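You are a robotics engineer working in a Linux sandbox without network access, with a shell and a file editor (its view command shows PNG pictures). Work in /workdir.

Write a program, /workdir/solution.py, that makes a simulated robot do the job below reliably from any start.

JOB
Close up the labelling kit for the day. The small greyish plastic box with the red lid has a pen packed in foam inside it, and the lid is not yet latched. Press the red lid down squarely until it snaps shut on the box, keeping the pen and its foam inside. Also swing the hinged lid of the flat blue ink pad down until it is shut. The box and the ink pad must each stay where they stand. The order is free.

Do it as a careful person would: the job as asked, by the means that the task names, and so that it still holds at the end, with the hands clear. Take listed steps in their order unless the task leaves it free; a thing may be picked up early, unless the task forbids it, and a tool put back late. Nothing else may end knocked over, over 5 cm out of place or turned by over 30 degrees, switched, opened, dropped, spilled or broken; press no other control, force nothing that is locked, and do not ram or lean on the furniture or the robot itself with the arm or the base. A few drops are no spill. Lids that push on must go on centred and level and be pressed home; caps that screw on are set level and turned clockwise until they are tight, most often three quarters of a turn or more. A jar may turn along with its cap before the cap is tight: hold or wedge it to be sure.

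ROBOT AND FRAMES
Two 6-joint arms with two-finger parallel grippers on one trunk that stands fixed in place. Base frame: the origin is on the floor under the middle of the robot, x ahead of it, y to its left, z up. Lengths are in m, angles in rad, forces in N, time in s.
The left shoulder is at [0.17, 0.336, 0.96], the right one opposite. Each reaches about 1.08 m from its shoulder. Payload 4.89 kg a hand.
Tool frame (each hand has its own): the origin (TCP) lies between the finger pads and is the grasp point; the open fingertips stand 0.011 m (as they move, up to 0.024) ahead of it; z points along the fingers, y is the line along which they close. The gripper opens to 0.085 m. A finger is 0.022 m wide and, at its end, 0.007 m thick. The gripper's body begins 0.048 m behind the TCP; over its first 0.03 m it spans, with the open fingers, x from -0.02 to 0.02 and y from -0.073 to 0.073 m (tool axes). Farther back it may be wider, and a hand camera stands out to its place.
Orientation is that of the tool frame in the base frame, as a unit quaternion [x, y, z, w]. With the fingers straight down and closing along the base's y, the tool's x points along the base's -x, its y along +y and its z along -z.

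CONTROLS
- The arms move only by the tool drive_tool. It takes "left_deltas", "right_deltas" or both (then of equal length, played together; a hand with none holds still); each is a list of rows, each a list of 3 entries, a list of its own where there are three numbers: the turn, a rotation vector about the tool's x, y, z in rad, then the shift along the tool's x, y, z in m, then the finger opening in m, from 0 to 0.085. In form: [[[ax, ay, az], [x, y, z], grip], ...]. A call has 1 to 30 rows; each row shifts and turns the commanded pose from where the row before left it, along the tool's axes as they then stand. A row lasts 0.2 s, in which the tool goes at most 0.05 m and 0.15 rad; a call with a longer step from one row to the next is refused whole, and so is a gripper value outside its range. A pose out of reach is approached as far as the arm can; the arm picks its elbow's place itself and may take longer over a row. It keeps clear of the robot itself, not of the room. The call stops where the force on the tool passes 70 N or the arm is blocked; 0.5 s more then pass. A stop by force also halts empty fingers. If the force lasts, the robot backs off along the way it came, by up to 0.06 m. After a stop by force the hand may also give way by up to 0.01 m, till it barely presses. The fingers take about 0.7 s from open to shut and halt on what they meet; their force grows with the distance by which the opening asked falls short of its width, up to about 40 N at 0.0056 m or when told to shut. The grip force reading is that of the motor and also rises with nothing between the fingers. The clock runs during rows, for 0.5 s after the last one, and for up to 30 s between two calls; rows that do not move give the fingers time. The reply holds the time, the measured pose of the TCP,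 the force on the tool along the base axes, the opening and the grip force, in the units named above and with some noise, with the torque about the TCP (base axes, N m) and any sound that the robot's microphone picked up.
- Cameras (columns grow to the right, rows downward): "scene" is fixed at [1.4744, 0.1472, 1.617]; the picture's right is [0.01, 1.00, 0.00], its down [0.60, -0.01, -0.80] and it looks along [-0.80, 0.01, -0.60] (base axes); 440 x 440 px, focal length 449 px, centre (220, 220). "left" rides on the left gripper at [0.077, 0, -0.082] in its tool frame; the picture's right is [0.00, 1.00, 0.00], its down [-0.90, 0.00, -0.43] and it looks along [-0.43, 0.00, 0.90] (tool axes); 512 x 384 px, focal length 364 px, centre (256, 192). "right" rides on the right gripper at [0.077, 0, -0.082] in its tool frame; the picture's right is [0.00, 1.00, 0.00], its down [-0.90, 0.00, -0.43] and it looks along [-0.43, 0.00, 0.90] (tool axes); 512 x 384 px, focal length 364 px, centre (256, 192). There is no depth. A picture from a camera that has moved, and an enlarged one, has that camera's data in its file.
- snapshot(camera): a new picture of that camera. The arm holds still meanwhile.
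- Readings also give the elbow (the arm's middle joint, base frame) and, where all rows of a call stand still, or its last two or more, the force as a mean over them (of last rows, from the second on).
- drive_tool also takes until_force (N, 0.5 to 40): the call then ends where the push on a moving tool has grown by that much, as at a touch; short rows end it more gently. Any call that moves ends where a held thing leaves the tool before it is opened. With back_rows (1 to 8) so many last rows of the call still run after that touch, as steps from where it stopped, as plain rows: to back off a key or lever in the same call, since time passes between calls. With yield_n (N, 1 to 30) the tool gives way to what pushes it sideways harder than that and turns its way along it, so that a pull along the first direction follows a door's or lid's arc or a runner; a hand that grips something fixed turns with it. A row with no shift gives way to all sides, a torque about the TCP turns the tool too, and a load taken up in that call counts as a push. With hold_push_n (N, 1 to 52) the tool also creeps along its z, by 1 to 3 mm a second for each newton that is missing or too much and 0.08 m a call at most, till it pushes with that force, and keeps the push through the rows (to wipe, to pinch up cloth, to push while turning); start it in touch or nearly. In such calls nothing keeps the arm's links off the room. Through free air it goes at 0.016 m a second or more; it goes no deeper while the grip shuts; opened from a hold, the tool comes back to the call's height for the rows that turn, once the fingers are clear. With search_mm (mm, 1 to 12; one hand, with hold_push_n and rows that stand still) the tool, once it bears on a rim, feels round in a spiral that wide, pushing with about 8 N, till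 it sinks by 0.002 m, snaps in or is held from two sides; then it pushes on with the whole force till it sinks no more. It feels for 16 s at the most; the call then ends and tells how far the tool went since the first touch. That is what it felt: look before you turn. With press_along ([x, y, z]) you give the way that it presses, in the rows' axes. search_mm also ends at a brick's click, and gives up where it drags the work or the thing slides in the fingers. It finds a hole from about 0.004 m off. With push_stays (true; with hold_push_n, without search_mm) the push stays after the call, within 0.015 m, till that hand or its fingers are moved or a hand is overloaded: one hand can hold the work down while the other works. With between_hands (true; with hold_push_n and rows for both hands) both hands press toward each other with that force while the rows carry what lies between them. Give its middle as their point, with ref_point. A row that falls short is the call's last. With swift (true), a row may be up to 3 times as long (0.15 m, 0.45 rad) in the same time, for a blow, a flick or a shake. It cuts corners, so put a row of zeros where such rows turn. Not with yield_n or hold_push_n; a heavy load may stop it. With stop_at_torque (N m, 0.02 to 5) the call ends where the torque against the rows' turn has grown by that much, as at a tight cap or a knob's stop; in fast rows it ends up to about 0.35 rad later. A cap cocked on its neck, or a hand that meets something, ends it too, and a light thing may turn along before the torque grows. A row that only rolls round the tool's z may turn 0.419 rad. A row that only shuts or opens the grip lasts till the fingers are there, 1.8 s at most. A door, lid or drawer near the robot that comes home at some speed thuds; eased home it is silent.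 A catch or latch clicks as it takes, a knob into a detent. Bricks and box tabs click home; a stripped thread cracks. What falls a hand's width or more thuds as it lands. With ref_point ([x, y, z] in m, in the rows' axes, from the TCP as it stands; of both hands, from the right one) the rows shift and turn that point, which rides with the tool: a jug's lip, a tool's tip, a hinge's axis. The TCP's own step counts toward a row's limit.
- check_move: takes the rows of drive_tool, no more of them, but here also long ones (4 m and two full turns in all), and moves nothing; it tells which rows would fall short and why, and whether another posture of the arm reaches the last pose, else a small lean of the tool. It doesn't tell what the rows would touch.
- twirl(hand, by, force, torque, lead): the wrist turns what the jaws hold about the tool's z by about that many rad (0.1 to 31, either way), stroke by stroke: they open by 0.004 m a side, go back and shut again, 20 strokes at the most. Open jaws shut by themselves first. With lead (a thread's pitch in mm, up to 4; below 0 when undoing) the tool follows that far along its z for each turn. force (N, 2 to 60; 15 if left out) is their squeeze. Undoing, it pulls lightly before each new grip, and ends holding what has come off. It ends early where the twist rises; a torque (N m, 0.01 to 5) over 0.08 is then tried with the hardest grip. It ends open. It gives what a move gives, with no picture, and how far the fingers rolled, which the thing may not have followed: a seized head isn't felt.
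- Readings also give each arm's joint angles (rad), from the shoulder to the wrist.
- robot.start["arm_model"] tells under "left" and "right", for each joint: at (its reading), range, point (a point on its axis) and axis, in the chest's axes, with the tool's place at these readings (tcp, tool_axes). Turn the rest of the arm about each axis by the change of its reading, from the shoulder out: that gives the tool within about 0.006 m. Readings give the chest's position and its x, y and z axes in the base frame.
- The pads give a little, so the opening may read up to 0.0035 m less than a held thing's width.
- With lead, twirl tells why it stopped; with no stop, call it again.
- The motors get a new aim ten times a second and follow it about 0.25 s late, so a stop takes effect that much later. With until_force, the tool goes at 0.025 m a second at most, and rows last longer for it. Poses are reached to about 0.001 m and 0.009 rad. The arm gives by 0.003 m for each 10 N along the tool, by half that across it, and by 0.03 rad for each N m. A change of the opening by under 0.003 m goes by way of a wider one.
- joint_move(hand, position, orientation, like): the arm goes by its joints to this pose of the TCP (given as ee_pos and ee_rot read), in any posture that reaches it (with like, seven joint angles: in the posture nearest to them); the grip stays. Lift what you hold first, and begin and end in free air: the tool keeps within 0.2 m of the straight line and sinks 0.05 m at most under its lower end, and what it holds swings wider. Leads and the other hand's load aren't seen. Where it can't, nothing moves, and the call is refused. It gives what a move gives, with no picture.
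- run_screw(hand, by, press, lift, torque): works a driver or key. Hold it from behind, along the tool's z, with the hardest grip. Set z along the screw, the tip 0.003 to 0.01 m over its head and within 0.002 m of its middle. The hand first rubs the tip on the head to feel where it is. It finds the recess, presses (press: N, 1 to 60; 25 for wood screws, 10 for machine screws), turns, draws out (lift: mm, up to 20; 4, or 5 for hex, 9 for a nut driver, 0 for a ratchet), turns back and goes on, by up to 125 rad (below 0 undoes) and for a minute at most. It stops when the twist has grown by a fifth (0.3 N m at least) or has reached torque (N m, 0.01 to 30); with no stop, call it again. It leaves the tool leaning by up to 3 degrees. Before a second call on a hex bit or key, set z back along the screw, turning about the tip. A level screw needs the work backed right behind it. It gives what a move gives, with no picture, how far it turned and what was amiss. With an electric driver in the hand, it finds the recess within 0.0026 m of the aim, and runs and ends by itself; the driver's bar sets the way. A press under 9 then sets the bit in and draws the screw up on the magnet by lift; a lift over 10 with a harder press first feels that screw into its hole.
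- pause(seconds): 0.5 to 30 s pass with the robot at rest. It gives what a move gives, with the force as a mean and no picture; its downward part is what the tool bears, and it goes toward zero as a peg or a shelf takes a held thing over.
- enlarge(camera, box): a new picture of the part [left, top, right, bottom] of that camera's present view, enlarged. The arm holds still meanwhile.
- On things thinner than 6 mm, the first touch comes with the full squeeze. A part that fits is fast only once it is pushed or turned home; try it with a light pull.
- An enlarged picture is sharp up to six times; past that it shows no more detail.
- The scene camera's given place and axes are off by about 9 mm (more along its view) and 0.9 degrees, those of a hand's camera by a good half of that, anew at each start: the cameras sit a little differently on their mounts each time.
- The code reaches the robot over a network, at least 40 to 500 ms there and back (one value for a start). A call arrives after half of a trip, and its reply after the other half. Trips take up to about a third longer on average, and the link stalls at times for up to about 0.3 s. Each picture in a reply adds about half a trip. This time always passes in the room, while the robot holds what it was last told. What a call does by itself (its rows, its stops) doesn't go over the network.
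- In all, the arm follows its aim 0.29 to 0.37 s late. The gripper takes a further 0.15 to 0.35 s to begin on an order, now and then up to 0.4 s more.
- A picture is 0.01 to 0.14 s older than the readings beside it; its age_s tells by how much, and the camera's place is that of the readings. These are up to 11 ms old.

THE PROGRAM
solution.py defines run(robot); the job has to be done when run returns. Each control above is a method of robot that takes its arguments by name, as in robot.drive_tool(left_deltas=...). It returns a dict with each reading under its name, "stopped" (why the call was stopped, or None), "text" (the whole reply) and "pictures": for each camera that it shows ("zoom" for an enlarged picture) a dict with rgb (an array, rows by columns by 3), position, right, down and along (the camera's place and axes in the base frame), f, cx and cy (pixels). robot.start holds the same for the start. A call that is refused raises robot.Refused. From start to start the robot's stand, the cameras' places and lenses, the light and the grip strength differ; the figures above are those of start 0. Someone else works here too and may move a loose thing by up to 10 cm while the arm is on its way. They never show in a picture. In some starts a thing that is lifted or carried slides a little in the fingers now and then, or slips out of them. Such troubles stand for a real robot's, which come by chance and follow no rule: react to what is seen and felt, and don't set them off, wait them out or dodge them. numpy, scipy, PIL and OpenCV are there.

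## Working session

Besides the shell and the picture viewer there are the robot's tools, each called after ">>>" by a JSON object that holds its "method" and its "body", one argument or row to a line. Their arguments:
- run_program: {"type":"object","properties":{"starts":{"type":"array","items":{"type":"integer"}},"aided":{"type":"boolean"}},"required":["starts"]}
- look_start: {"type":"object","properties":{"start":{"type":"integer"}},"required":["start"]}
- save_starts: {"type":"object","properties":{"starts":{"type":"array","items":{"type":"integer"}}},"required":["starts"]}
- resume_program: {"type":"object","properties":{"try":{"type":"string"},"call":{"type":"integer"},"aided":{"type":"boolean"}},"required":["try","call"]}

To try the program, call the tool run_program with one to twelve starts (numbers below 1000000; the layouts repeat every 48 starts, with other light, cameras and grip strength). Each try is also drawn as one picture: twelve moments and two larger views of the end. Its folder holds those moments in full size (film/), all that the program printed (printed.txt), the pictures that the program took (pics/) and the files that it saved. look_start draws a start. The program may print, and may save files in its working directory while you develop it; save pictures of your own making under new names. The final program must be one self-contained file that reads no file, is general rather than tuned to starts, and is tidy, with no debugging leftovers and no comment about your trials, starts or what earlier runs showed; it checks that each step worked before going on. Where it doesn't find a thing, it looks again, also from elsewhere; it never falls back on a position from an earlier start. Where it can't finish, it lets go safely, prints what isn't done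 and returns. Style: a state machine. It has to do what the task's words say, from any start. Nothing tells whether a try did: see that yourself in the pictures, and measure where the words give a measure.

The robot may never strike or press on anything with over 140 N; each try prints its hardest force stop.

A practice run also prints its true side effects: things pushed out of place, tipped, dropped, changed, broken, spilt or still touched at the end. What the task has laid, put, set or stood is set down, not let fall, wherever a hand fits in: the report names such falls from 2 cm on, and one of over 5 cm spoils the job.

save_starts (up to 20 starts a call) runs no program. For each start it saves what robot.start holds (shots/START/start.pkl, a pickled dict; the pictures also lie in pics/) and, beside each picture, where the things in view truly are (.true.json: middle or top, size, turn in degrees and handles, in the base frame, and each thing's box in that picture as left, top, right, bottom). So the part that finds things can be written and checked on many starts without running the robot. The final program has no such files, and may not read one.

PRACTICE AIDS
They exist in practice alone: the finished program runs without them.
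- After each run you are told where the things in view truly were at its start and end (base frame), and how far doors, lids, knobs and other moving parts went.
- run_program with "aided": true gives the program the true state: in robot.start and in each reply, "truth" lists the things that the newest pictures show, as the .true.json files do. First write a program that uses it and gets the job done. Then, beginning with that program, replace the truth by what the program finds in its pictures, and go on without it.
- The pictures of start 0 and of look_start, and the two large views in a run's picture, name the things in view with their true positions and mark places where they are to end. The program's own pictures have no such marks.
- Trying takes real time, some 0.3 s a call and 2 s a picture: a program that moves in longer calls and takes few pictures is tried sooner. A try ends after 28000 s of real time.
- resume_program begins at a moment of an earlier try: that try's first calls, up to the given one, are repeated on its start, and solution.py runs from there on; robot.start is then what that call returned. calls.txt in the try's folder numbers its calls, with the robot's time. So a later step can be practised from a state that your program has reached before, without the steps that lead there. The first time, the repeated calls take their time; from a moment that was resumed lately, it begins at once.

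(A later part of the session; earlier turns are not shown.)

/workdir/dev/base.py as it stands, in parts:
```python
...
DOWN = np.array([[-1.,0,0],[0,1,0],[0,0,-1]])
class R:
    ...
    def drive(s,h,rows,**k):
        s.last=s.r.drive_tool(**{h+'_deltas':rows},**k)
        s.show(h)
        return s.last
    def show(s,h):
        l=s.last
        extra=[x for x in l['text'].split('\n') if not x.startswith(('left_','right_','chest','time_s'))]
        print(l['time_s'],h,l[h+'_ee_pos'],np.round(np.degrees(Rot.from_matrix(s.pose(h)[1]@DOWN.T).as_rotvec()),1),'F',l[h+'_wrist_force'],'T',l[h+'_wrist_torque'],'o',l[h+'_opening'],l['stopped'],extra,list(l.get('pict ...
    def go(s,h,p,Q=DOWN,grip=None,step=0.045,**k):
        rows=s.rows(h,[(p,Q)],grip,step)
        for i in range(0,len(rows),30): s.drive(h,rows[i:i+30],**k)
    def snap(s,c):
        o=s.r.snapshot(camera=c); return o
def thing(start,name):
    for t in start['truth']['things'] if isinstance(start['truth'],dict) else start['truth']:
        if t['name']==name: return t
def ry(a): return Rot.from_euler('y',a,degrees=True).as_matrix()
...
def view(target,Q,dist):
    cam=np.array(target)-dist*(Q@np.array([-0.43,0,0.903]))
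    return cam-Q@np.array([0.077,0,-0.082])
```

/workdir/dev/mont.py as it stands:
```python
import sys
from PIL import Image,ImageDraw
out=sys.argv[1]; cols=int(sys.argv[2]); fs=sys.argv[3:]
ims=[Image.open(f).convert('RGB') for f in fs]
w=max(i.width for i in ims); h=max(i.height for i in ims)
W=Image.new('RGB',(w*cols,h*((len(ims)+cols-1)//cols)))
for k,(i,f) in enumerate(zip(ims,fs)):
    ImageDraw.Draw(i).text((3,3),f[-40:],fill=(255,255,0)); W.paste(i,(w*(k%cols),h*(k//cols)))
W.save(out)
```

```bash
cd /workdir && cut -c1-260 runs/004_start2/printed.txt | sed 's/"left joints allow[^"]*"//' | head -70;  python3 dev/mont.py dev/m.png 3 $(ls runs/004_start2/pics/*.png | grep -v 000_)
```

```text
3.3 left [0.842, 0.3567, 1.1062] [-34.5 -41.6 -74.6] F [0.2, -0.6, 0.0] T [0.01, -0.01, -0.03] o 0.0852 None [] []
4.4 left [0.8431, 0.3566, 1.0198] [-34.8 -41.5 -74.6] F [0.2, -0.1, -0.4] T [-0.01, 0.01, 0.0] o 0.0852 None [] []
5.7 left [0.8432, 0.3559, 1.1075] [-34.6 -41.3 -74.5] F [0.1, 0.0, 0.7] T [0.0, 0.01, 0.0] o 0.0852 None [] []
8.6 left [0.7241, 0.1999, 1.0901] [ -0.2 -54.9   0.1] F [-0.4, -0.4, 0.2] T [-0.01, 0.04, 0.02] o 0.0852 None [] []
9.7 left [0.724, 0.2007, 1.001] [ -0.1 -54.9   0. ] F [0.3, -0.3, 0.3] T [0.03, 0.02, -0.04] o 0.0852 None [] []
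10.9 left [0.7255, 0.1988, 1.0891] [  0.4 -54.8  -0.2] F [0.4, 0.0, -0.3] T [-0.02, -0.01, 0.0] o 0.0852 None [] []
13.1 left [0.8664, 0.2004, 1.0328] [ -0.2 -10.    0.2] F [0.0, -0.3, -0.2] T [0.0, -0.01, -0.03] o 0.0 None [] []
14.8 left [0.8662, 0.2006, 1.0328] [ -0.2 -10.1   0.2] F [0.3, -0.5, -0.1] T [-0.01, 0.02, 0.01] o 0.0 None [] []
18.9 left [0.8671, 0.2005, 0.9895] [ -0.2 -10.1   0.2] F [0.2, -1.0, 0.7] T [-0.02, -0.01, 0.02] o 0.0 stopped in row 17 (left hand): the force on the tool changed by as much as was asked; the commanded pose now lies on the row's line, as far along as the tool
20.3 left [0.867, 0.2005, 0.9895] [ -0.2 -10.1   0.2] F [1.2, -0.4, 1.3] T [0.02, -0.03, 0.0] o 0.0 None [] []
21.8 left [0.8671, 0.2005, 0.9893] [ -0.2 -10.1   0.2] F [0.1, 0.5, 2.9] T [-0.01, -0.01, 0.01] o 0.0 None [] []
23.3 left [0.867, 0.2006, 0.9893] [ -0.2 -10.1   0.2] F [0.4, -0.4, 4.5] T [0.02, 0.04, 0.0] o 0.0 None [] []
24.9 left [0.867, 0.2006, 0.9892] [ -0.2 -10.1   0.2] F [1.2, 0.3, 5.9] T [0.03, 0.02, 0.01] o 0.0 None [] []
26.4 left [0.8669, 0.2006, 0.9891] [ -0.2 -10.3   0.2] F [1.0, 0.1, 8.9] T [0.0, 0.03, 0.0] o 0.0 None [] []
27.9 left [0.8669, 0.2006, 0.9888] [ -0.2 -10.3   0.2] F [1.3, 0.0, 10.7] T [0.02, 0.02, -0.04] o 0.0 None [] []
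29.4 left [0.8669, 0.2008, 0.9887] [ -0.2 -10.3   0.2] F [0.9, -2.3, 12.8] T [-0.02, 0.08, 0.0] o 0.0 None [] []
31.0 left [0.8664, 0.201, 0.9888] [ -0.2 -10.4   0.2] F [1.9, -0.8, 13.1] T [-0.04, 0.06, 0.01] o 0.0 None [] []
32.6 left [0.8665, 0.2009, 0.989] [ -0.2 -10.4   0.1] F [2.0, -0.4, 15.5] T [-0.04, 0.06, 0.03] o 0.0 None [] []
34.1 left [0.8663, 0.2009, 0.989] [ -0.2 -10.4   0.1] F [0.9, 0.4, 14.5] T [-0.01, 0.09, 0.01] o 0.0 None [] []
35.6 left [0.8666, 0.2008, 0.9888] [ -0.1 -10.4   0.2] F [0.3, 0.3, 16.8] T [-0.01, 0.06, 0.01] o 0.0 None [] []
37.2 left [0.8667, 0.2008, 0.9888] [ -0.1 -10.4   0.2] F [-1.8, 1.0, 19.5] T [0.05, 0.09, -0.01] o 0.0 None [] []
38.7 left [0.8663, 0.2008, 0.9889] [ -0.2 -10.4   0.1] F [0.2, 1.1, 20.6] T [0.02, 0.08, -0.03] o 0.0 None [] []
40.2 left [0.8661, 0.2007, 0.9889] [ -0.2 -10.6   0.1] F [1.1, 0.1, 22.7] T [-0.02, 0.12, -0.01] o 0.0 None [] []
41.8 left [0.8666, 0.2007, 0.9887] [ -0.1 -10.6   0.2] F [0.0, 0.0, 23.5] T [0.01, 0.15, 0.03] o 0.0 None [] []
43.3 left [0.8663, 0.2007, 0.9888] [ -0.2 -10.7   0.2] F [0.7, 0.4, 25.2] T [0.0, 0.18, 0.01] o 0.0 None [] []
44.8 left [0.8663, 0.2008, 0.9888] [ -0.3 -10.7   0.1] F [-0.2, -1.5, 26.7] T [-0.03, 0.18, 0.03] o 0.0 None [] []
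46.3 left [0.8661, 0.2008, 0.9889] [ -0.3 -10.7   0.2] F [0.7, -0.2, 28.7] T [-0.02, 0.22, 0.01] o 0.0 None [] []
47.9 left [0.8666, 0.2007, 0.9887] [ -0.3 -10.7   0.2] F [-0.6, 1.5, 29.2] T [0.0, 0.19, 0.03] o 0.0 None [] []
49.4 left [0.8663, 0.2006, 0.9888] [ -0.3 -10.8   0.2] F [0.7, 0.4, 31.0] T [0.05, 0.2, 0.02] o 0.0 None [] []
50.9 left [0.8661, 0.2006, 0.9888] [ -0.3 -10.8   0.2] F [0.5, 0.9, 34.5] T [-0.01, 0.21, 0.0] o 0.0 None [] []
52.4 left [0.8667, 0.2005, 0.9886] [ -0.3 -10.8   0.2] F [-2.5, 0.7, 34.0] T [0.04, 0.21, 0.02] o 0.0 None [] []
54.1 left [0.8664, 0.2005, 0.9887] [ -0.3 -10.9   0.2] F [-0.8, 0.0, 37.4] T [-0.01, 0.23, -0.01] o 0.0 None [] []
55.8 left [0.8661, 0.2004, 0.9888] [ -0.3 -10.9   0.2] F [0.1, 0.3, 39.2] T [-0.01, 0.25, 0.01] o 0.0 None [] []
57.3 left [0.8661, 0.2004, 0.9888] [ -0.2 -11.    0.1] F [0.5, 0.4, 40.1] T [-0.02, 0.25, 0.0] o 0.0 None [] []
58.8 left [0.8667, 0.2005, 0.9886] [ -0.3 -10.9   0.1] F [-2.1, -0.9, 41.6] T [-0.01, 0.29, 0.05] o 0.0 None [] []
time_s: 58.8
left_ee_pos: [0.8667, 0.2005, 0.9886]
left_ee_rot: [-0.001, 0.995, -0.003, 0.095]
left_wrist_force: [-2.1, -0.9, 41.6]
left_mean force: [-0.75, -0.6, 41.38]
left_wrist_torque: [-0.01, 0.29, 0.05]
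left_opening: 0.0
left_finger_force: 33.9
left_joint angles: [0.108, 0.768, 0.0, 0.953, 1.911, 1.585, 0.11]
left_elbow: [0.3529, 0.382, 1.2663]
right_ee_pos: [0.5204, -0.2054, 1.1601]
right_ee_rot: [0.0, 1.0, 0.0, 0.001]
right_wrist_force: [0.5, 0.4, -0.4]
right_mean force: [0.08, 0.13, -0.4]
right_wrist_torque: [0.02, 0.04, -0.02]
right_opening: 0.0853
right_finger_force: 0.0
right_joint angles: [0.169, 0.0, 0.0, 1.529, 1.529, 1.571, 0.169]
right_elbow: [0.0587, -0.412, 1.385]
left joints allow a turn about the tool's z of: [3.142, -2.793]
chest position: [-0.001, -0.0001, 0.9601]
chest axes: [[1.0, 0.0, 0.0012], [0.0, 1.0, 0.0003], [-0.0012, -0.0003, 1.0]]
60.0 left [0.8661, 0.1987, 1.0271] [ 0.5 -9.2  0.1] F [0.1, -0.2, 0.4] T [0.03, 0.0, 0.0] o 0.0 None [] []
61.8 left [0.8162, 0.2017, 1.0701] [-0.1 -9.9 -0.1] F [0.2, -0.3, 0.8] T [0.0, 0.01, 0.02] o 0.0846 None [] []
64.9 left [0.8419, 0.3562, 1.1087] [-34.4 -41.5 -74.5] F [0.6, -0.5, -0.1] T [0.01, -0.03, -0.02] o 0.0846 None [] []
66.3 left [0.8423, 0.3563, 1.0168] [-34.9 -41.5 -74.6] F [-0.4, -0.4, 0.3] T [0.0, 0.0, -0.01] o 0.0846 None [] []
67.7 left [0.8435, 0.356, 1.1071] [-34.6 -41.3 -74.5] F [-0.1, -0.6, 0.4] T [0.02, -0.03, 0.0] o 0.0846 None [] []
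70.6 left [0.7229, 0.1994, 1.0907] [ -0.4 -55.   -0.1] F [-0.2, -0.3, 0.6] T [0.0, -0.02, 0.04] o 0.0846 None [] []
72.0 left [0.725, 0.1999, 1.0013] [  0.5 -55.1   0.1] F [0.2, 0.5, 0.1] T [0.01, -0.03, 0.03] o 0.0846 None [] []
73.2 left [0.7263, 0.2005, 1.0892] [  0.  -54.8   0.4] F [0.3, 0.5, -1.2] T [0.0, 0.02, 0.02] o 0.0846 None [] []
[{'name': 'food box', 'centre': [0.869, 0.2, 0.931], 'size': [0.162, 0.09, 0.061], 'yaw': -90.0, 'tilt': 1, 'foot_top_z': [0.9, 0.962]}, {'name': 'ink pad lid', 'centre': [0.826, -0.12, 0.943], 'handles': [[0.832, -0.12, 0.978]], 'moves': 'turns', 'axis': [0.0
```

View /workdir/dev/m.png

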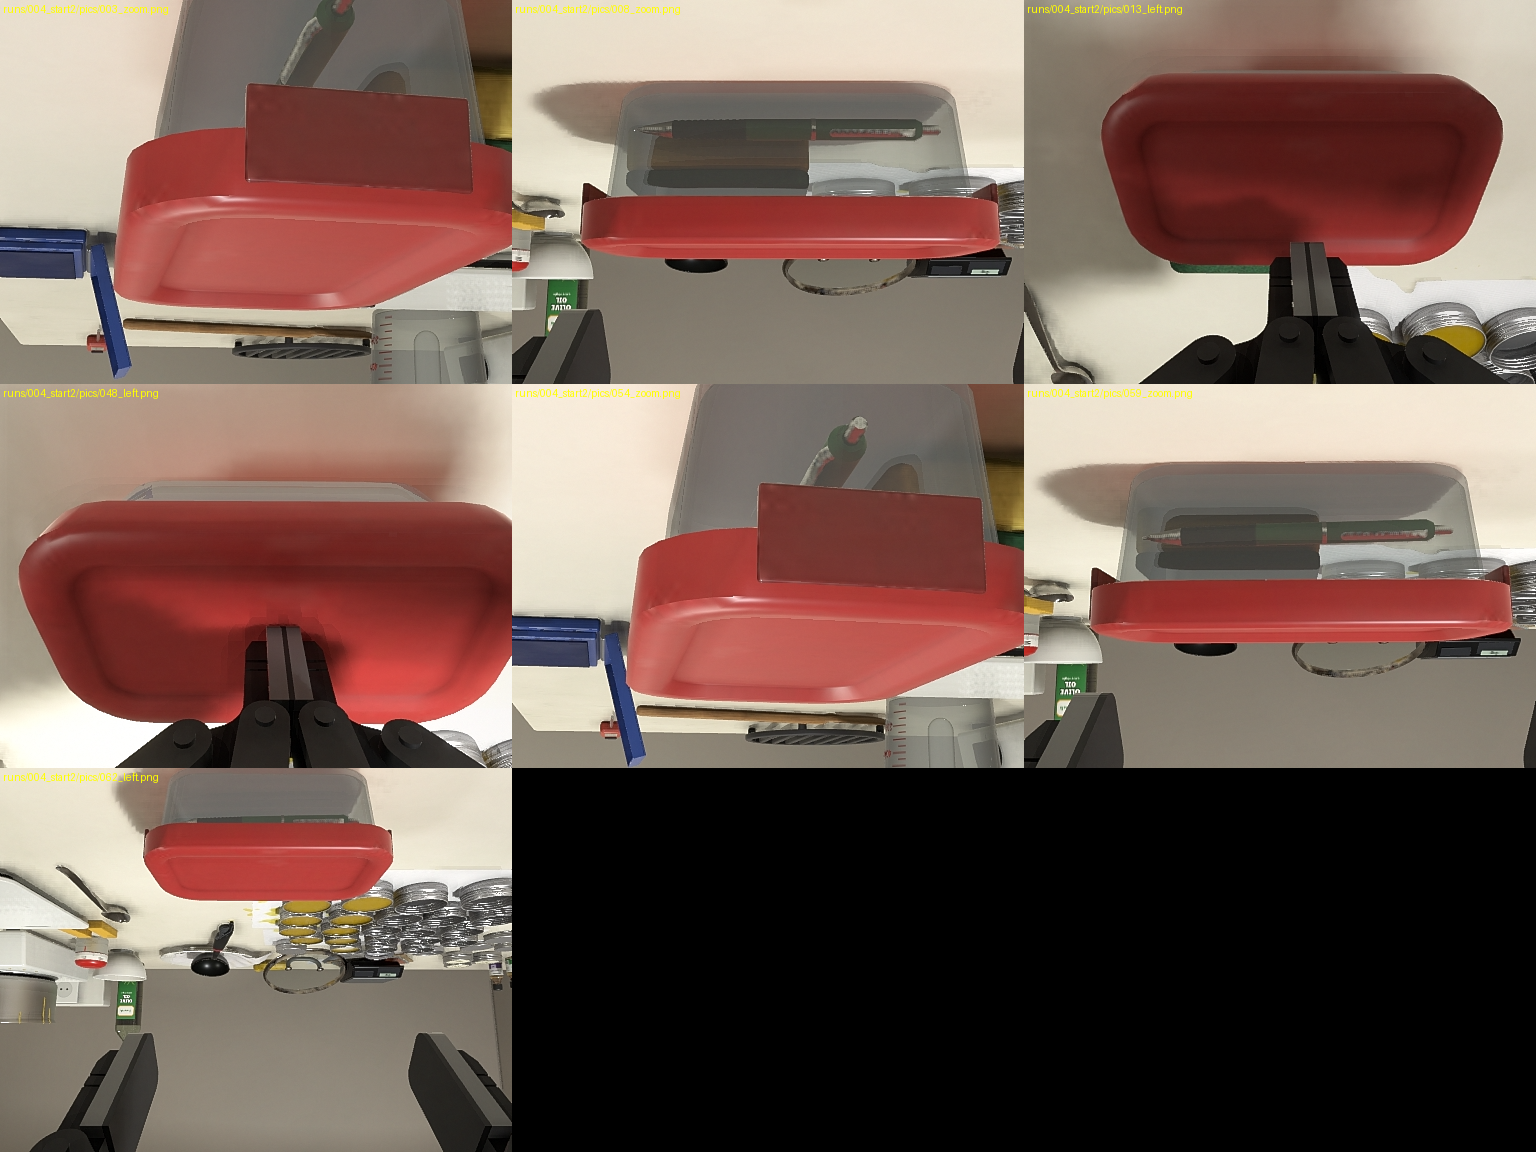

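```bash
cd /workdir && sed -i "s/if not x.startswith(('left_','right_','chest','time_s'))/if not x.startswith(('left_','right_','chest','time_s','left joints allow','right joints allow'))/" dev/base.py && cat >> dev/base.py <<'E'
def tr(o,names=('food box','lid','pen','sponge')):
    s=''
    for t in o['truth']:
        if t['name'] in names:
            s+=f" | {t['name']} {t['centre']} {t.get('foot_top_z',t.get('top_z',''))} {t.get('tilt','')} {t.get('yaw','')} {t.get('now','')}"
    print('      ',s)
Z=[0,0,0]
E
cat > dev/e3.py <<'E'
def run(robot):
    r=R(robot)
    box=np.array(thing(robot.start,'food box')['centre'])
    Q=ry(-55)@DOWN
    r.go('left',view(box+[0,0,0.1],Q,0.26),Q)
    r.go('left',view(box+[0,0,0.01],Q,0.26),Q)
    tr(r.snap('left'))
    for i in range(3):
        tr(robot.pause(seconds=20))
    tr(r.snap('left'))
    r.go('left',view(box+[0,0,0.1],Q,0.26),Q)
    Q=ry(-10)@DOWN
    top=np.array([box[0],box[1],0.968])
    tip=Q@np.array([0,0,0.024])
    r.go('left',top+[0,0,0.04]-tip,Q,grip=0.0)
    r.drive('left',[[[0,0,0],[0,0,0],0.0]]*5)
    r.go('left',top+[0,0,-0.02]-tip,Q,step=0.003,until_force=3)
    r.drive('left',[[[0,0,0],[0,0,0],0.0]]*3)
    d=(Q.T@np.array([0,0,-0.002])).tolist()
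    for i in range(25):
        o=r.drive('left',[[[0,0,0],d,0.0]]+[[[0,0,0],[0,0,0],0.0]]*3); tr(o)
        if o['left_wrist_force'][2]>65 or o['stopped']: break
    print(o['text'])
    d=(Q.T@np.array([0,0,0.006])).tolist()
    for i in range(9):
        o=r.drive('left',[[[0,0,0],d,0.0]]+[[[0,0,0],[0,0,0],0.0]]*3); tr(o)
    r.go('left',top+[-0.05,0,0.08]-tip,Q,grip=0.085)
    Q=ry(-55)@DOWN
    r.go('left',view(box+[0,0,0.1],Q,0.26),Q)
    r.go('left',view(box+[0,0,0.01],Q,0.26),Q)
    tr(robot.enlarge(camera='left',box=[96,72,416,312]))
    for i in range(3):
        tr(robot.pause(seconds=3))
E
cat dev/base.py dev/e3.py > solution.py
```

```text
(no output)
```

>>> {"method": "run_program", "body": {
  "starts": [2],
  "aided": true
}}

```text
start 2: the program ran to its end; ended at 136 s after 48 calls; force stops 1, the hardest at 70 N; side effects: none; picture: runs/005_start2/film.png
truly, at the start (base frame, m): food box middle [0.87, 0.2, 0.931], turned -90.0 degrees; ink pad lid middle [0.826, -0.12, 0.943], turned to 105.1 degrees (shut 0.0, open 180.0); ink pad middle [0.774, -0.12, 0.907], turned -90.0 degrees; lid middle [0.869, 0.2, 0.959], turned -90.0 degrees; pen middle [0.87, 0.2, 0.911], turned -90.0 degrees
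truly, at the end (base frame, m): food box middle [0.87, 0.2, 0.931], turned -89.0 degrees; ink pad lid middle [0.826, -0.12, 0.943], turned to 105.1 degrees (shut 0.0, open 180.0); lid middle [0.869, 0.2, 0.96], turned -89.0 degrees; pen middle [0.87, 0.2, 0.921], turned -89.0 degrees; sponge middle [0.929, 0.165, 0.917]; ink pad middle [0.774, -0.12, 0.907], turned -90.0 degrees; salve tin middle [1.074, 0.259, 0.912], turned -3.0 degrees; salve tin middle [1.066, 0.336, 0.912], turned -70.0 degrees; tin middle [1.072, 0.409, 0.912], turned -90.0 degrees
truly, parts that move: ink pad lid turns from 0 (shut) to 180 (open) degrees: 105.1 at the start, 105.1 to 105.1 on the way, 105.1 at the end
box [0.87, 0.2, 0.931] [0.9, 0.962] 1 -89.0  | lid [0.869, 0.2, 0.96] [0.951, 0.969] 1 -89.0  | pen [0.87, 0.2, 0.921] [0.915, 0.927] 1 -89.0  | sponge [0.929, 0.165, 0.917] 0.933   
116.5 left [0.8648, 0.2003, 1.0294] [  0.3 -11.4   0. ] F [-0.3, -0.1, 0.6] T [0.0, 0.01, 0.02] o 0.0001 None ['stops so far: 1, the hardest at 70 N'] []
        | food box [0.87, 0.2, 0.931] [0.9, 0.962] 1 -89.0  | lid [0.869, 0.2, 0.96] [0.951, 0.969] 1 -89.0  | pen [0.87, 0.2, 0.921] [0.915, 0.927] 1 -89.0  | sponge [0.929, 0.165, 0.917] 0.933   
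118.1 left [0.8645, 0.2002, 1.0348] [  0.3 -11.4   0. ] F [0.3, 0.7, -0.4] T [-0.03, 0.01, 0.02] o 0.0001 None ['stops so far: 1, the hardest at 70 N'] []
        | food box [0.87, 0.2, 0.931] [0.9, 0.962] 1 -89.0  | lid [0.869, 0.2, 0.96] [0.951, 0.969] 1 -89.0  | pen [0.87, 0.2, 0.921] [0.915, 0.927] 1 -89.0  | sponge [0.929, 0.165, 0.917] 0.933   
119.6 left [0.8656, 0.2001, 1.0408] [  0.3 -11.4   0. ] F [0.2, -0.4, -0.4] T [-0.01, -0.01, -0.01] o 0.0001 None ['stops so far: 1, the hardest at 70 N'] []
        | food box [0.87, 0.2, 0.931] [0.9, 0.962] 1 -89.0  | lid [0.869, 0.2, 0.96] [0.951, 0.969] 1 -89.0  | pen [0.87, 0.2, 0.921] [0.915, 0.927] 1 -89.0  | sponge [0.929, 0.165, 0.917] 0.933   
121.4 left [0.8157, 0.2008, 1.0708] [  0.  -10.1   0. ] F [1.0, 0.0, -0.5] T [0.02, 0.02, -0.03] o 0.0852 None ['stops so far: 1, the hardest at 70 N'] []
123.6 left [0.7245, 0.2007, 1.0901] [ -0.1 -55.    0.1] F [0.1, -0.6, 0.9] T [0.0, 0.01, -0.04] o 0.0852 None ['stops so far: 1, the hardest at 70 N'] []
124.7 left [0.7245, 0.1997, 1.001] [ -0.1 -54.9   0.1] F [-0.2, 0.6, -0.1] T [0.04, -0.01, 0.03] o 0.0852 None ['stops so far: 1, the hardest at 70 N'] []
        | food box [0.87, 0.2, 0.931] [0.9, 0.962] 1 -89.0  | lid [0.869, 0.2, 0.96] [0.951, 0.969] 1 -89.0  | pen [0.87, 0.2, 0.921] [0.915, 0.927] 1 -89.0  | sponge [0.929, 0.165, 0.917] 0.933   
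        | food box [0.87, 0.2, 0.931] [0.9, 0.962] 1 -89.0  | lid [0.869, 0.2, 0.96] [0.951, 0.969] 1 -89.0  | pen [0.87, 0.2, 0.921] [0.915, 0.927] 1 -89.0  | sponge [0.929, 0.165, 0.917] 0.933   
        | food box [0.87, 0.2, 0.931] [0.9, 0.962] 1 -89.0  | lid [0.869, 0.2, 0.96] [0.951, 0.969] 1 -89.0  | pen [0.87, 0.2, 0.921] [0.915, 0.927] 1 -89.0  | sponge [0.929, 0.165, 0.917] 0.933   
        | food box [0.87, 0.2, 0.931] [0.9, 0.962] 1 -89.0  | lid [0.869, 0.2, 0.96] [0.951, 0.969] 1 -89.0  | pen [0.87, 0.2, 0.921] [0.915, 0.927] 1 -89.0  | sponge [0.929, 0.165, 0.917] 0.933
```

```bash
cd /workdir && d=$(ls -d runs/* | tail -1); cut -c1-290 $d/printed.txt | grep -v '^right_\|^left_\|^chest'
```

```text
2.3 left [0.725, 0.2, 1.0902] [  0.1 -54.7   0. ] F [0.2, -0.6, -0.1] T [0.0, 0.0, -0.03] o 0.0852 None [] []
3.6 left [0.7256, 0.2001, 1.0017] [  0.1 -55.3   0. ] F [0.2, -0.1, -0.4] T [-0.01, 0.01, 0.0] o 0.0852 None [] []
        | food box [0.87, 0.2, 0.931] [0.9, 0.962] 1 -90.0  | lid [0.869, 0.2, 0.959] [0.95, 0.968] 1 -90.0  | pen [0.87, 0.2, 0.911] [0.906, 0.916] 1 -90.0  | sponge [0.93, 0.165, 0.917] 0.934   
        | food box [0.87, 0.2, 0.931] [0.9, 0.962] 1 -90.0  | lid [0.869, 0.2, 0.959] [0.95, 0.968] 1 -90.0  | pen [0.87, 0.2, 0.911] [0.906, 0.916] 1 -90.0  | sponge [0.93, 0.165, 0.917] 0.934   
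        | food box [0.87, 0.2, 0.931] [0.9, 0.962] 1 -90.0  | lid [0.869, 0.2, 0.959] [0.95, 0.968] 1 -90.0  | pen [0.87, 0.2, 0.911] [0.906, 0.916] 1 -90.0  | sponge [0.93, 0.165, 0.917] 0.934   
        | food box [0.87, 0.2, 0.931] [0.9, 0.962] 1 -90.0  | lid [0.869, 0.2, 0.959] [0.95, 0.968] 1 -90.0  | pen [0.87, 0.2, 0.911] [0.906, 0.916] 1 -90.0  | sponge [0.93, 0.165, 0.917] 0.934   
        | food box [0.87, 0.2, 0.931] [0.9, 0.962] 1 -90.0  | lid [0.869, 0.2, 0.959] [0.95, 0.968] 1 -90.0  | pen [0.87, 0.2, 0.911] [0.906, 0.916] 1 -90.0  | sponge [0.93, 0.165, 0.917] 0.934   
66.7 left [0.7252, 0.2003, 1.0897] [ -0.2 -54.9   0.2] F [0.1, 0.0, -1.0] T [0.02, 0.04, -0.02] o 0.0852 None [] []
68.8 left [0.8655, 0.1996, 1.0307] [ 0.  -9.9  0. ] F [-0.1, -0.5, -0.5] T [0.03, 0.01, -0.03] o 0.0001 None [] []
70.5 left [0.8655, 0.1997, 1.0306] [-0.1 -9.9  0. ] F [-0.1, -0.2, -0.1] T [-0.02, -0.02, 0.04] o 0.0001 None [] []
74.5 left [0.8658, 0.2, 0.9897] [  0.3 -10.4  -0.1] F [0.3, -1.6, 1.7] T [-0.04, 0.03, -0.02] o 0.0001 stopped in row 17 (left hand): the force on the tool changed by as much as was asked; the commanded pose now lies on the row's line, as far along as the tool got ['heard: snap', "stopped 
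75.8 left [0.865, 0.2001, 0.9896] [  0.3 -10.6  -0.1] F [1.2, 0.3, 3.0] T [-0.06, -0.02, -0.01] o 0.0001 None [] []
77.3 left [0.8651, 0.2001, 0.9895] [  0.3 -10.4  -0.1] F [-0.5, 1.0, 3.9] T [-0.01, 0.02, -0.04] o 0.0001 None [] []
        | food box [0.869, 0.2, 0.931] [0.9, 0.961] 1 -90.0  | lid [0.869, 0.2, 0.96] [0.951, 0.969] 1 -90.0  | pen [0.869, 0.2, 0.913] [0.908, 0.918] 1 -90.0  | sponge [0.93, 0.165, 0.917] 0.934   
78.9 left [0.8653, 0.2002, 0.9892] [  0.3 -10.6   0. ] F [-0.1, 0.8, 7.1] T [-0.01, 0.07, -0.04] o 0.0001 None [] []
        | food box [0.869, 0.2, 0.93] [0.9, 0.961] 0 -90.0  | lid [0.869, 0.2, 0.96] [0.951, 0.968] 0 -90.0  | pen [0.869, 0.2, 0.914] [0.909, 0.919] 0 -90.0  | sponge [0.93, 0.165, 0.917] 0.934   
80.4 left [0.8656, 0.2002, 0.989] [  0.3 -10.6   0. ] F [0.3, 1.0, 9.5] T [0.0, 0.05, 0.06] o 0.0001 None [] []
        | food box [0.869, 0.2, 0.93] [0.9, 0.961] 0 -90.0  | lid [0.869, 0.2, 0.959] [0.951, 0.968] 0 -90.0  | pen [0.869, 0.2, 0.915] [0.909, 0.92] 0 -90.0  | sponge [0.93, 0.165, 0.917] 0.934   
81.9 left [0.8656, 0.2002, 0.9889] [  0.3 -10.6   0. ] F [-0.1, 0.2, 12.0] T [-0.02, 0.1, 0.01] o 0.0001 None [] []
        | food box [0.869, 0.2, 0.93] [0.9, 0.961] 0 -90.0  | lid [0.869, 0.2, 0.959] [0.951, 0.968] 0 -90.0  | pen [0.869, 0.2, 0.915] [0.91, 0.92] 0 -90.0  | sponge [0.93, 0.165, 0.917] 0.934   
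83.4 left [0.8656, 0.2, 0.9889] [  0.3 -10.7   0. ] F [-0.1, 2.0, 14.2] T [0.05, 0.11, -0.02] o 0.0001 None [] []
        | food box [0.869, 0.2, 0.93] [0.9, 0.961] 0 -90.0  | lid [0.869, 0.2, 0.959] [0.951, 0.968] 0 -90.0  | pen [0.869, 0.2, 0.916] [0.911, 0.921] 0 -90.0  | sponge [0.93, 0.165, 0.917] 0.934   
85.0 left [0.8657, 0.2, 0.9888] [  0.3 -10.8  -0.1] F [-0.6, 0.4, 18.4] T [0.03, 0.18, -0.01] o 0.0001 None [] []
        | food box [0.869, 0.2, 0.93] [0.9, 0.961] 0 -90.0  | lid [0.869, 0.2, 0.959] [0.951, 0.968] 0 -90.0  | pen [0.869, 0.2, 0.916] [0.911, 0.922] 0 -90.0  | sponge [0.93, 0.165, 0.917] 0.934   
86.5 left [0.8657, 0.2, 0.9887] [  0.3 -10.9  -0.1] F [-0.5, 1.5, 24.4] T [0.02, 0.19, -0.01] o 0.0001 None [] []
        | food box [0.869, 0.2, 0.93] [0.9, 0.961] 0 -90.0  | lid [0.869, 0.2, 0.959] [0.951, 0.968] 0 -90.0  | pen [0.869, 0.2, 0.917] [0.912, 0.922] 0 -90.0  | sponge [0.93, 0.165, 0.917] 0.934   
88.0 left [0.8657, 0.2, 0.9887] [  0.3 -10.9  -0.1] F [-0.6, 1.3, 27.2] T [0.02, 0.21, -0.03] o 0.0001 None [] []
        | food box [0.87, 0.2, 0.93] [0.9, 0.961] 0 -90.0  | lid [0.87, 0.2, 0.959] [0.951, 0.968] 0 -90.0  | pen [0.87, 0.2, 0.917] [0.912, 0.923] 0 -90.0  | sponge [0.93, 0.165, 0.917] 0.934   
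89.5 left [0.8657, 0.2001, 0.9887] [  0.2 -11.   -0.1] F [-1.2, -1.1, 30.8] T [-0.04, 0.24, 0.02] o 0.0001 None [] []
        | food box [0.87, 0.2, 0.93] [0.9, 0.961] 0 -90.0  | lid [0.87, 0.2, 0.959] [0.951, 0.968] 0 -90.0  | pen [0.87, 0.2, 0.918] [0.912, 0.923] 0 -90.0  | sponge [0.93, 0.165, 0.917] 0.934   
91.1 left [0.8658, 0.2002, 0.9886] [  0.2 -11.   -0.1] F [-1.4, -0.8, 33.7] T [-0.01, 0.22, 0.0] o 0.0001 None [] []
        | food box [0.87, 0.2, 0.93] [0.9, 0.961] 0 -90.0  | lid [0.87, 0.2, 0.959] [0.951, 0.968] 0 -90.0  | pen [0.87, 0.2, 0.918] [0.913, 0.924] 0 -90.0  | sponge [0.93, 0.165, 0.917] 0.934   
92.6 left [0.8658, 0.2001, 0.9886] [  0.3 -11.1  -0.1] F [-0.6, 0.5, 37.0] T [-0.03, 0.29, 0.01] o 0.0001 None [] []
        | food box [0.87, 0.2, 0.93] [0.9, 0.961] 0 -90.0  | lid [0.87, 0.2, 0.959] [0.951, 0.968] 0 -90.0  | pen [0.87, 0.2, 0.918] [0.913, 0.924] 0 -90.0  | sponge [0.93, 0.165, 0.917] 0.934   
94.1 left [0.8658, 0.2001, 0.9886] [  0.3 -11.3  -0.1] F [-1.0, 1.3, 40.8] T [0.03, 0.28, 0.0] o 0.0001 None [] []
        | food box [0.87, 0.2, 0.93] [0.9, 0.961] 0 -90.0  | lid [0.87, 0.2, 0.959] [0.951, 0.968] 0 -90.0  | pen [0.87, 0.2, 0.919] [0.913, 0.924] 0 -90.0  | sponge [0.93, 0.165, 0.917] 0.934   
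95.6 left [0.8659, 0.2, 0.9885] [  0.3 -11.3  -0.1] F [-1.8, 0.7, 44.6] T [0.04, 0.31, 0.03] o 0.0001 None [] []
        | food box [0.87, 0.2, 0.93] [0.9, 0.961] 0 -90.0  | lid [0.87, 0.2, 0.959] [0.951, 0.968] 0 -90.0  | pen [0.87, 0.2, 0.919] [0.913, 0.925] 0 -90.0  | sponge [0.93, 0.165, 0.917] 0.934   
97.2 left [0.8659, 0.2, 0.9885] [  0.3 -11.3  -0.1] F [-1.7, 1.0, 47.8] T [0.03, 0.36, -0.01] o 0.0001 None [] []
        | food box [0.87, 0.2, 0.93] [0.9, 0.961] 0 -90.0  | lid [0.87, 0.2, 0.959] [0.951, 0.968] 0 -90.0  | pen [0.87, 0.2, 0.919] [0.914, 0.925] 1 -90.0  | sponge [0.93, 0.165, 0.917] 0.934   
98.7 left [0.866, 0.1999, 0.9885] [  0.3 -11.4  -0.1] F [-2.0, 1.7, 51.2] T [0.04, 0.39, 0.02] o 0.0001 None [] []
        | food box [0.87, 0.2, 0.93] [0.9, 0.961] 0 -90.0  | lid [0.87, 0.2, 0.959] [0.951, 0.968] 0 -90.0  | pen [0.87, 0.199, 0.919] [0.914, 0.925] 1 -90.0  | sponge [0.93, 0.165, 0.917] 0.934   
100.3 left [0.8658, 0.1999, 0.9885] [  0.2 -11.6  -0.1] F [-0.1, 0.2, 52.8] T [0.03, 0.33, 0.02] o 0.0001 None [] []
        | food box [0.87, 0.2, 0.93] [0.9, 0.961] 0 -90.0  | lid [0.87, 0.2, 0.959] [0.951, 0.968] 0 -90.0  | pen [0.87, 0.199, 0.92] [0.914, 0.926] 1 -90.0  | sponge [0.93, 0.165, 0.917] 0.934   
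101.8 left [0.866, 0.1998, 0.9885] [  0.2 -11.5  -0.1] F [-2.4, 1.8, 57.4] T [0.04, 0.4, -0.02] o 0.0001 None [] []
        | food box [0.87, 0.199, 0.93] [0.9, 0.961] 0 -90.0  | lid [0.87, 0.199, 0.959] [0.951, 0.968] 0 -90.0  | pen [0.87, 0.199, 0.92] [0.914, 0.926] 1 -90.0  | sponge [0.93, 0.165, 0.917] 0.934   
103.3 left [0.866, 0.1998, 0.9884] [  0.2 -11.6  -0.1] F [-3.6, 1.4, 59.8] T [0.04, 0.47, -0.04] o 0.0001 None [] []
        | food box [0.87, 0.199, 0.93] [0.9, 0.961] 0 -90.0  | lid [0.87, 0.199, 0.959] [0.951, 0.968] 0 -90.0  | pen [0.87, 0.199, 0.92] [0.914, 0.926] 1 -90.0  | sponge [0.93, 0.165, 0.917] 0.934   
104.8 left [0.8661, 0.1998, 0.9884] [  0.2 -11.7  -0.1] F [-3.2, -0.1, 64.2] T [0.01, 0.5, 0.0] o 0.0001 None [] []
        | food box [0.87, 0.199, 0.93] [0.9, 0.961] 0 -90.0  | lid [0.87, 0.199, 0.959] [0.951, 0.968] 0 -90.0  | pen [0.87, 0.199, 0.92] [0.914, 0.926] 1 -90.0  | sponge [0.93, 0.165, 0.917] 0.934   
105.8 left [0.8655, 0.2003, 0.9893] [  0.2 -11.1  -0.1] F [-4.1, 1.5, 8.0] T [0.07, 0.18, 0.03] o 0.0001 stopped in row 3 (left hand): the force on the tool passed its limit at 70 N (the readings are from after the stop); the commanded pose is now the measured one ['stops so far: 1, the ha
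        | food box [0.87, 0.2, 0.931] [0.9, 0.961] 0 -89.0  | lid [0.87, 0.2, 0.96] [0.951, 0.969] 0 -89.0  | pen [0.87, 0.2, 0.921] [0.914, 0.927] 1 -89.0  | sponge [0.929, 0.165, 0.916] 0.933   
time_s: 105.8
left joints allow a turn about the tool's z of: [3.142, -2.793]
stops so far: 1, the hardest at 70 N
stopped in row 3 (left hand): the force on the tool passed its limit at 70 N (the readings are from after the stop); the commanded pose is now the measured one
107.4 left [0.8669, 0.1998, 0.9933] [  0.3 -11.4   0. ] F [-0.7, 0.0, -0.6] T [-0.04, -0.01, 0.01] o 0.0001 None ['stops so far: 1, the hardest at 70 N'] []
        | food box [0.87, 0.2, 0.931] [0.9, 0.962] 1 -89.0  | lid [0.869, 0.2, 0.96] [0.951, 0.969] 1 -89.0  | pen [0.87, 0.2, 0.921] [0.915, 0.927] 1 -89.0  | sponge [0.929, 0.165, 0.917] 0.933   
108.9 left [0.8659, 0.2009, 0.9995] [  0.3 -11.4   0. ] F [0.1, 0.3, 0.0] T [-0.02, 0.0, -0.02] o 0.0001 None ['stops so far: 1, the hardest at 70 N'] []
        | food box [0.87, 0.2, 0.931] [0.9, 0.962] 1 -89.0  | lid [0.869, 0.2, 0.96] [0.951, 0.969] 1 -89.0  | pen [0.87, 0.2, 0.921] [0.915, 0.927] 1 -89.0  | sponge [0.929, 0.165, 0.917] 0.933   
110.4 left [0.8656, 0.2, 1.0047] [  0.3 -11.4   0. ] F [-0.4, 0.0, -0.3] T [0.02, 0.02, 0.04] o 0.0001 None ['stops so far: 1, the hardest at 70 N'] []
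        | food box [0.87, 0.2, 0.931] [0.9, 0.962] 1 -89.0  | lid [0.869, 0.2, 0.96] [0.951, 0.969] 1 -89.0  | pen [0.87, 0.2, 0.921] [0.915, 0.927] 1 -89.0  | sponge [0.929, 0.165, 0.917] 0.933   
111.9 left [0.8654, 0.2002, 1.0117] [  0.3 -11.4   0. ] F [-0.4, -0.3, -0.4] T [0.0, 0.0, 0.01] o 0.0001 None ['stops so far: 1, the hardest at 70 N'] []
        | food box [0.87, 0.2, 0.931] [0.9, 0.962] 1 -89.0  | lid [0.869, 0.2, 0.96] [0.951, 0.969] 1 -89.0  | pen [0.87, 0.2, 0.921] [0.915, 0.927] 1 -89.0  | sponge [0.929, 0.165, 0.917] 0.933   
113.5 left [0.8657, 0.2002, 1.0172] [  0.3 -11.4   0. ] F [-0.4, 0.3, 0.4] T [-0.02, 0.0, 0.02] o 0.0001 None ['stops so far: 1, the hardest at 70 N'] []
        | food box [0.87, 0.2, 0.931] [0.9, 0.962] 1 -89.0  | lid [0.869, 0.2, 0.96] [0.951, 0.969] 1 -89.0  | pen [0.87, 0.2, 0.921] [0.915, 0.927] 1 -89.0  | sponge [0.929, 0.165, 0.917] 0.933   
115.0 left [0.8657, 0.2001, 1.0232] [  0.3 -11.4   0. ] F [0.8, -0.1, 0.0] T [0.04, 0.0, 0.05] o 0.0001 None ['stops so far: 1, the hardest at 70 N'] []
        | food box [0.87, 0.2, 0.931] [0.9, 0.962] 1 -89.0  | lid [0.869, 0.2, 0.96] [0.951, 0.969] 1 -89.0  | pen [0.87, 0.2, 0.921] [0.915, 0.927] 1 -89.0  | sponge [0.929, 0.165, 0.917] 0.933   
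116.5 left [0.8648, 0.2003, 1.0294] [  0.3 -11.4   0. ] F [-0.3, -0.1, 0.6] T [0.0, 0.01, 0.02] o 0.0001 None ['stops so far: 1, the hardest at 70 N'] []
        | food box [0.87, 0.2, 0.931] [0.9, 0.962] 1 -89.0  | lid [0.869, 0.2, 0.96] [0.951, 0.969] 1 -89.0  | pen [0.87, 0.2, 0.921] [0.915, 0.927] 1 -89.0  | sponge [0.929, 0.165, 0.917] 0.933   
118.1 left [0.8645, 0.2002, 1.0348] [  0.3 -11.4   0. ] F [0.3, 0.7, -0.4] T [-0.03, 0.01, 0.02] o 0.0001 None ['stops so far: 1, the hardest at 70 N'] []
        | food box [0.87, 0.2, 0.931] [0.9, 0.962] 1 -89.0  | lid [0.869, 0.2, 0.96] [0.951, 0.969] 1 -89.0  | pen [0.87, 0.2, 0.921] [0.915, 0.927] 1 -89.0  | sponge [0.929, 0.165, 0.917] 0.933   
119.6 left [0.8656, 0.2001, 1.0408] [  0.3 -11.4   0. ] F [0.2, -0.4, -0.4] T [-0.01, -0.01, -0.01] o 0.0001 None ['stops so far: 1, the hardest at 70 N'] []
        | food box [0.87, 0.2, 0.931] [0.9, 0.962] 1 -89.0  | lid [0.869, 0.2, 0.96] [0.951, 0.969] 1 -89.0  | pen [0.87, 0.2, 0.921] [0.915, 0.927] 1 -89.0  | sponge [0.929, 0.165, 0.917] 0.933   
121.4 left [0.8157, 0.2008, 1.0708] [  0.  -10.1   0. ] F [1.0, 0.0, -0.5] T [0.02, 0.02, -0.03] o 0.0852 None ['stops so far: 1, the hardest at 70 N'] []
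123.6 left [0.7245, 0.2007, 1.0901] [ -0.1 -55.    0.1] F [0.1, -0.6, 0.9] T [0.0, 0.01, -0.04] o 0.0852 None ['stops so far: 1, the hardest at 70 N'] []
124.7 left [0.7245, 0.1997, 1.001] [ -0.1 -54.9   0.1] F [-0.2, 0.6, -0.1] T [0.04, -0.01, 0.03] o 0.0852 None ['stops so far: 1, the hardest at 70 N'] []
        | food box [0.87, 0.2, 0.931] [0.9, 0.962] 1 -89.0  | lid [0.869, 0.2, 0.96] [0.951, 0.969] 1 -89.0  | pen [0.87, 0.2, 0.921] [0.915, 0.927] 1 -89.0  | sponge [0.929, 0.165, 0.917] 0.933   
        | food box [0.87, 0.2, 0.931] [0.9, 0.962] 1 -89.0  | lid [0.869, 0.2, 0.96] [0.951, 0.969] 1 -89.0  | pen [0.87, 0.2, 0.921] [0.915, 0.927] 1 -89.0  | sponge [0.929, 0.165, 0.917] 0.933   
        | food box [0.87, 0.2, 0.931] [0.9, 0.962] 1 -89.0  | lid [0.869, 0.2, 0.96] [0.951, 0.969] 1 -89.0  | pen [0.87, 0.2, 0.921] [0.915, 0.927] 1 -89.0  | sponge [0.929, 0.165, 0.917] 0.933   
        | food box [0.87, 0.2, 0.931] [0.9, 0.962] 1 -89.0  | lid [0.869, 0.2, 0.96] [0.951, 0.969] 1 -89.0  | pen [0.87, 0.2, 0.921] [0.915, 0.927] 1 -89.0  | sponge [0.929, 0.165, 0.917] 0.933   
```

```bash
cd /workdir && grep -n -i "heard" runs/004_start2/printed.txt runs/005_start2/printed.txt | cut -c1-700
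cat > dev/e4.py <<'E'
def run(robot):
    r=R(robot)
    box=np.array(thing(robot.start,'food box')['centre'])
    Q=ry(-55)@DOWN
    r.go('left',view(box+[0,0,0.1],Q,0.26),Q)
    tr(r.snap('left'))
    Q=ry(-10)@DOWN
    top=np.array([box[0],box[1],0.968])
    tip=Q@np.array([0,0,0.024])
    r.go('left',top+[0,0,0.04]-tip,Q,grip=0.0)
    r.drive('left',[[[0,0,0],[0,0,0],0.0]]*5)
    r.go('left',top+[0,0,0.002]-tip,Q,step=0.01)
    d=(Q.T@np.array([0,0,-0.0005])).tolist()
    for i in range(40):
        o=r.drive('left',[[[0,0,0],d,0.0]]+[[[0,0,0],[0,0,0],0.0]]*3); tr(o); print('        mean',o['left_mean force'])
        if 'heard' in o['text'] or o['left_wrist_force'][2]>25: break
    print({k:v for k,v in o.items() if 'heard' in k})
    r.go('left',top+[0,0,0.03]-tip,Q); tr(r.last)
    for i in range(4):
        tr(robot.pause(seconds=10))
E
cat dev/base.py dev/e4.py > solution.py
```

```text
runs/004_start2/printed.txt:9:18.9 left [0.8671, 0.2005, 0.9895] [ -0.2 -10.1   0.2] F [0.2, -1.0, 0.7] T [-0.02, -0.01, 0.02] o 0.0 stopped in row 17 (left hand): the force on the tool changed by as much as was asked; the commanded pose now lies on the row's line, as far along as the tool got ["left joints allow a turn about the tool's z of: [3.142, -2.793]", 'heard: snap', "stopped in row 17 (left hand): the force on the tool changed by as much as was asked; the commanded pose now lies on the row's line, as far along as the tool got"] []
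runs/005_start2/printed.txt:11:74.5 left [0.8658, 0.2, 0.9897] [  0.3 -10.4  -0.1] F [0.3, -1.6, 1.7] T [-0.04, 0.03, -0.02] o 0.0001 stopped in row 17 (left hand): the force on the tool changed by as much as was asked; the commanded pose now lies on the row's line, as far along as the tool got ['heard: snap', "stopped in row 17 (left hand): the force on the tool changed by as much as was asked; the commanded pose now lies on the row's line, as far along as the tool got"] []
```

>>> {"method": "run_program", "body": {
  "starts": [2],
  "aided": true
}}

```text
start 2: the program ran to its end; ended at 68 s after 21 calls; force stops 0; side effects: none; picture: runs/006_start2/film.png
truly, at the start (base frame, m): food box middle [0.87, 0.2, 0.931], turned -90.0 degrees; ink pad lid middle [0.826, -0.12, 0.943], turned to 105.1 degrees (shut 0.0, open 180.0); ink pad middle [0.774, -0.12, 0.907], turned -90.0 degrees; lid middle [0.869, 0.2, 0.959], turned -90.0 degrees; pen middle [0.87, 0.2, 0.911], turned -90.0 degrees
truly, at the end (base frame, m): food box middle [0.87, 0.2, 0.931], turned -90.0 degrees; ink pad lid middle [0.826, -0.12, 0.943], turned to 105.1 degrees (shut 0.0, open 180.0); lid middle [0.87, 0.2, 0.96], turned -90.0 degrees; pen middle [0.87, 0.2, 0.915], turned -90.0 degrees; sponge middle [0.93, 0.165, 0.917]; salve tin middle [1.074, 0.259, 0.912], turned -3.0 degrees; salve tin middle [1.066, 0.336, 0.912], turned -70.0 degrees; salve tin middle [1.149, 0.261, 0.912], turned 131.0 degrees; tin middle [1.072, 0.409, 0.912], turned -90.0 degrees; salve tin middle [1.143, 0.336, 0.912], turned 64.0 degrees; ink pad middle [0.774, -0.12, 0.907], turned -90.0 degrees; paper towel middle [1.138, 0.388, 0.9]; spoon middle [1.09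, -0.025, 0.909], turned 2.0 degrees; tin middle [1.139, 0.407, 0.912], turned -7.0 degrees; tin middle [1.058, 0.492, 0.912], turned -63.0 degrees; salve tin middle [1.216, 0.264, 0.912], turned -95.0 degrees
truly, parts that move: ink pad lid turns from 0 (shut) to 180 (open) degrees: 105.1 at the start, 105.1 to 105.1 on the way, 105.1 at the end
0.15]
20.1 left [0.8666, 0.2015, 0.989] [  0.2 -10.   -0.1] F [0.4, 0.2, 1.2] T [-0.02, 0.01, -0.02] o 0.0001 None [] []
        | food box [0.87, 0.2, 0.931] [0.9, 0.961] 1 -90.0  | lid [0.869, 0.2, 0.959] [0.95, 0.968] 1 -90.0  | pen [0.87, 0.2, 0.911] [0.906, 0.916] 1 -90.0  | sponge [0.93, 0.165, 0.917] 0.934   
        mean [-0.12, 0.21, 0.4]
21.7 left [0.8666, 0.2014, 0.989] [  0.2 -10.   -0.1] F [0.5, 0.3, 0.3] T [0.0, 0.03, -0.03] o 0.0001 None [] []
        | food box [0.87, 0.2, 0.931] [0.9, 0.961] 1 -90.0  | lid [0.869, 0.2, 0.959] [0.95, 0.968] 1 -90.0  | pen [0.87, 0.2, 0.912] [0.907, 0.918] 1 -90.0  | sponge [0.93, 0.165, 0.917] 0.934   
        mean [0.05, 0.05, 0.47]
23.2 left [0.8667, 0.2014, 0.9888] [  0.2 -10.   -0.1] F [1.0, 0.9, 2.2] T [0.01, -0.01, -0.01] o 0.0001 None [] []
        | food box [0.87, 0.2, 0.931] [0.9, 0.961] 0 -90.0  | lid [0.869, 0.2, 0.959] [0.95, 0.968] 0 -90.0  | pen [0.87, 0.2, 0.913] [0.908, 0.918] 0 -90.0  | sponge [0.93, 0.165, 0.917] 0.934   
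        mean [1.0, 0.28, 2.23]
24.7 left [0.8665, 0.2015, 0.9889] [  0.2 -10.   -0.1] F [0.0, 0.6, 4.8] T [0.02, 0.01, -0.02] o 0.0001 None ['heard: snap'] []
        | food box [0.87, 0.2, 0.931] [0.9, 0.961] 1 -90.0  | lid [0.869, 0.2, 0.959] [0.95, 0.968] 1 -90.0  | pen [0.87, 0.2, 0.914] [0.909, 0.919] 1 -90.0  | sponge [0.93, 0.165, 0.917] 0.934   
        mean [0.13, 0.26, 4.79]
{'heard': 'snap'}
25.6 left [0.8667, 0.2016, 1.0185] [  0.2 -10.   -0.1] F [-0.2, 0.5, -0.5] T [-0.04, -0.01, -0.04] o 0.0001 None [] []
        | food box [0.87, 0.2, 0.931] [0.9, 0.962] 1 -90.0  | lid [0.87, 0.2, 0.96] [0.951, 0.969] 1 -90.0  | pen [0.87, 0.2, 0.915] [0.91, 0.92] 1 -90.0  | sponge [0.93, 0.165, 0.917] 0.934   
        | food box [0.87, 0.2, 0.931] [0.9, 0.962] 1 -90.0  | lid [0.87, 0.2, 0.96] [0.951, 0.969] 1 -90.0  | pen [0.87, 0.2, 0.915] [0.91, 0.92] 1 -90.0  | sponge [0.93, 0.165, 0.917] 0.934   
        | food box [0.87, 0.2, 0.931] [0.9, 0.962] 1 -90.0  | lid [0.87, 0.2, 0.96] [0.951, 0.969] 1 -90.0  | pen [0.87, 0.2, 0.915] [0.91, 0.92] 1 -90.0  | sponge [0.93, 0.165, 0.917] 0.934   
        | food box [0.87, 0.2, 0.931] [0.9, 0.962] 1 -90.0  | lid [0.87, 0.2, 0.96] [0.951, 0.969] 1 -90.0  | pen [0.87, 0.2, 0.915] [0.91, 0.92] 1 -90.0  | sponge [0.93, 0.165, 0.917] 0.934   
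        | food box [0.87, 0.2, 0.931] [0.9, 0.962] 1 -90.0  | lid [0.87, 0.2, 0.96] [0.951, 0.969] 1 -90.0  | pen [0.87, 0.2, 0.915] [0.91, 0.92] 1 -90.0  | sponge [0.93, 0.165, 0.917] 0.934
```

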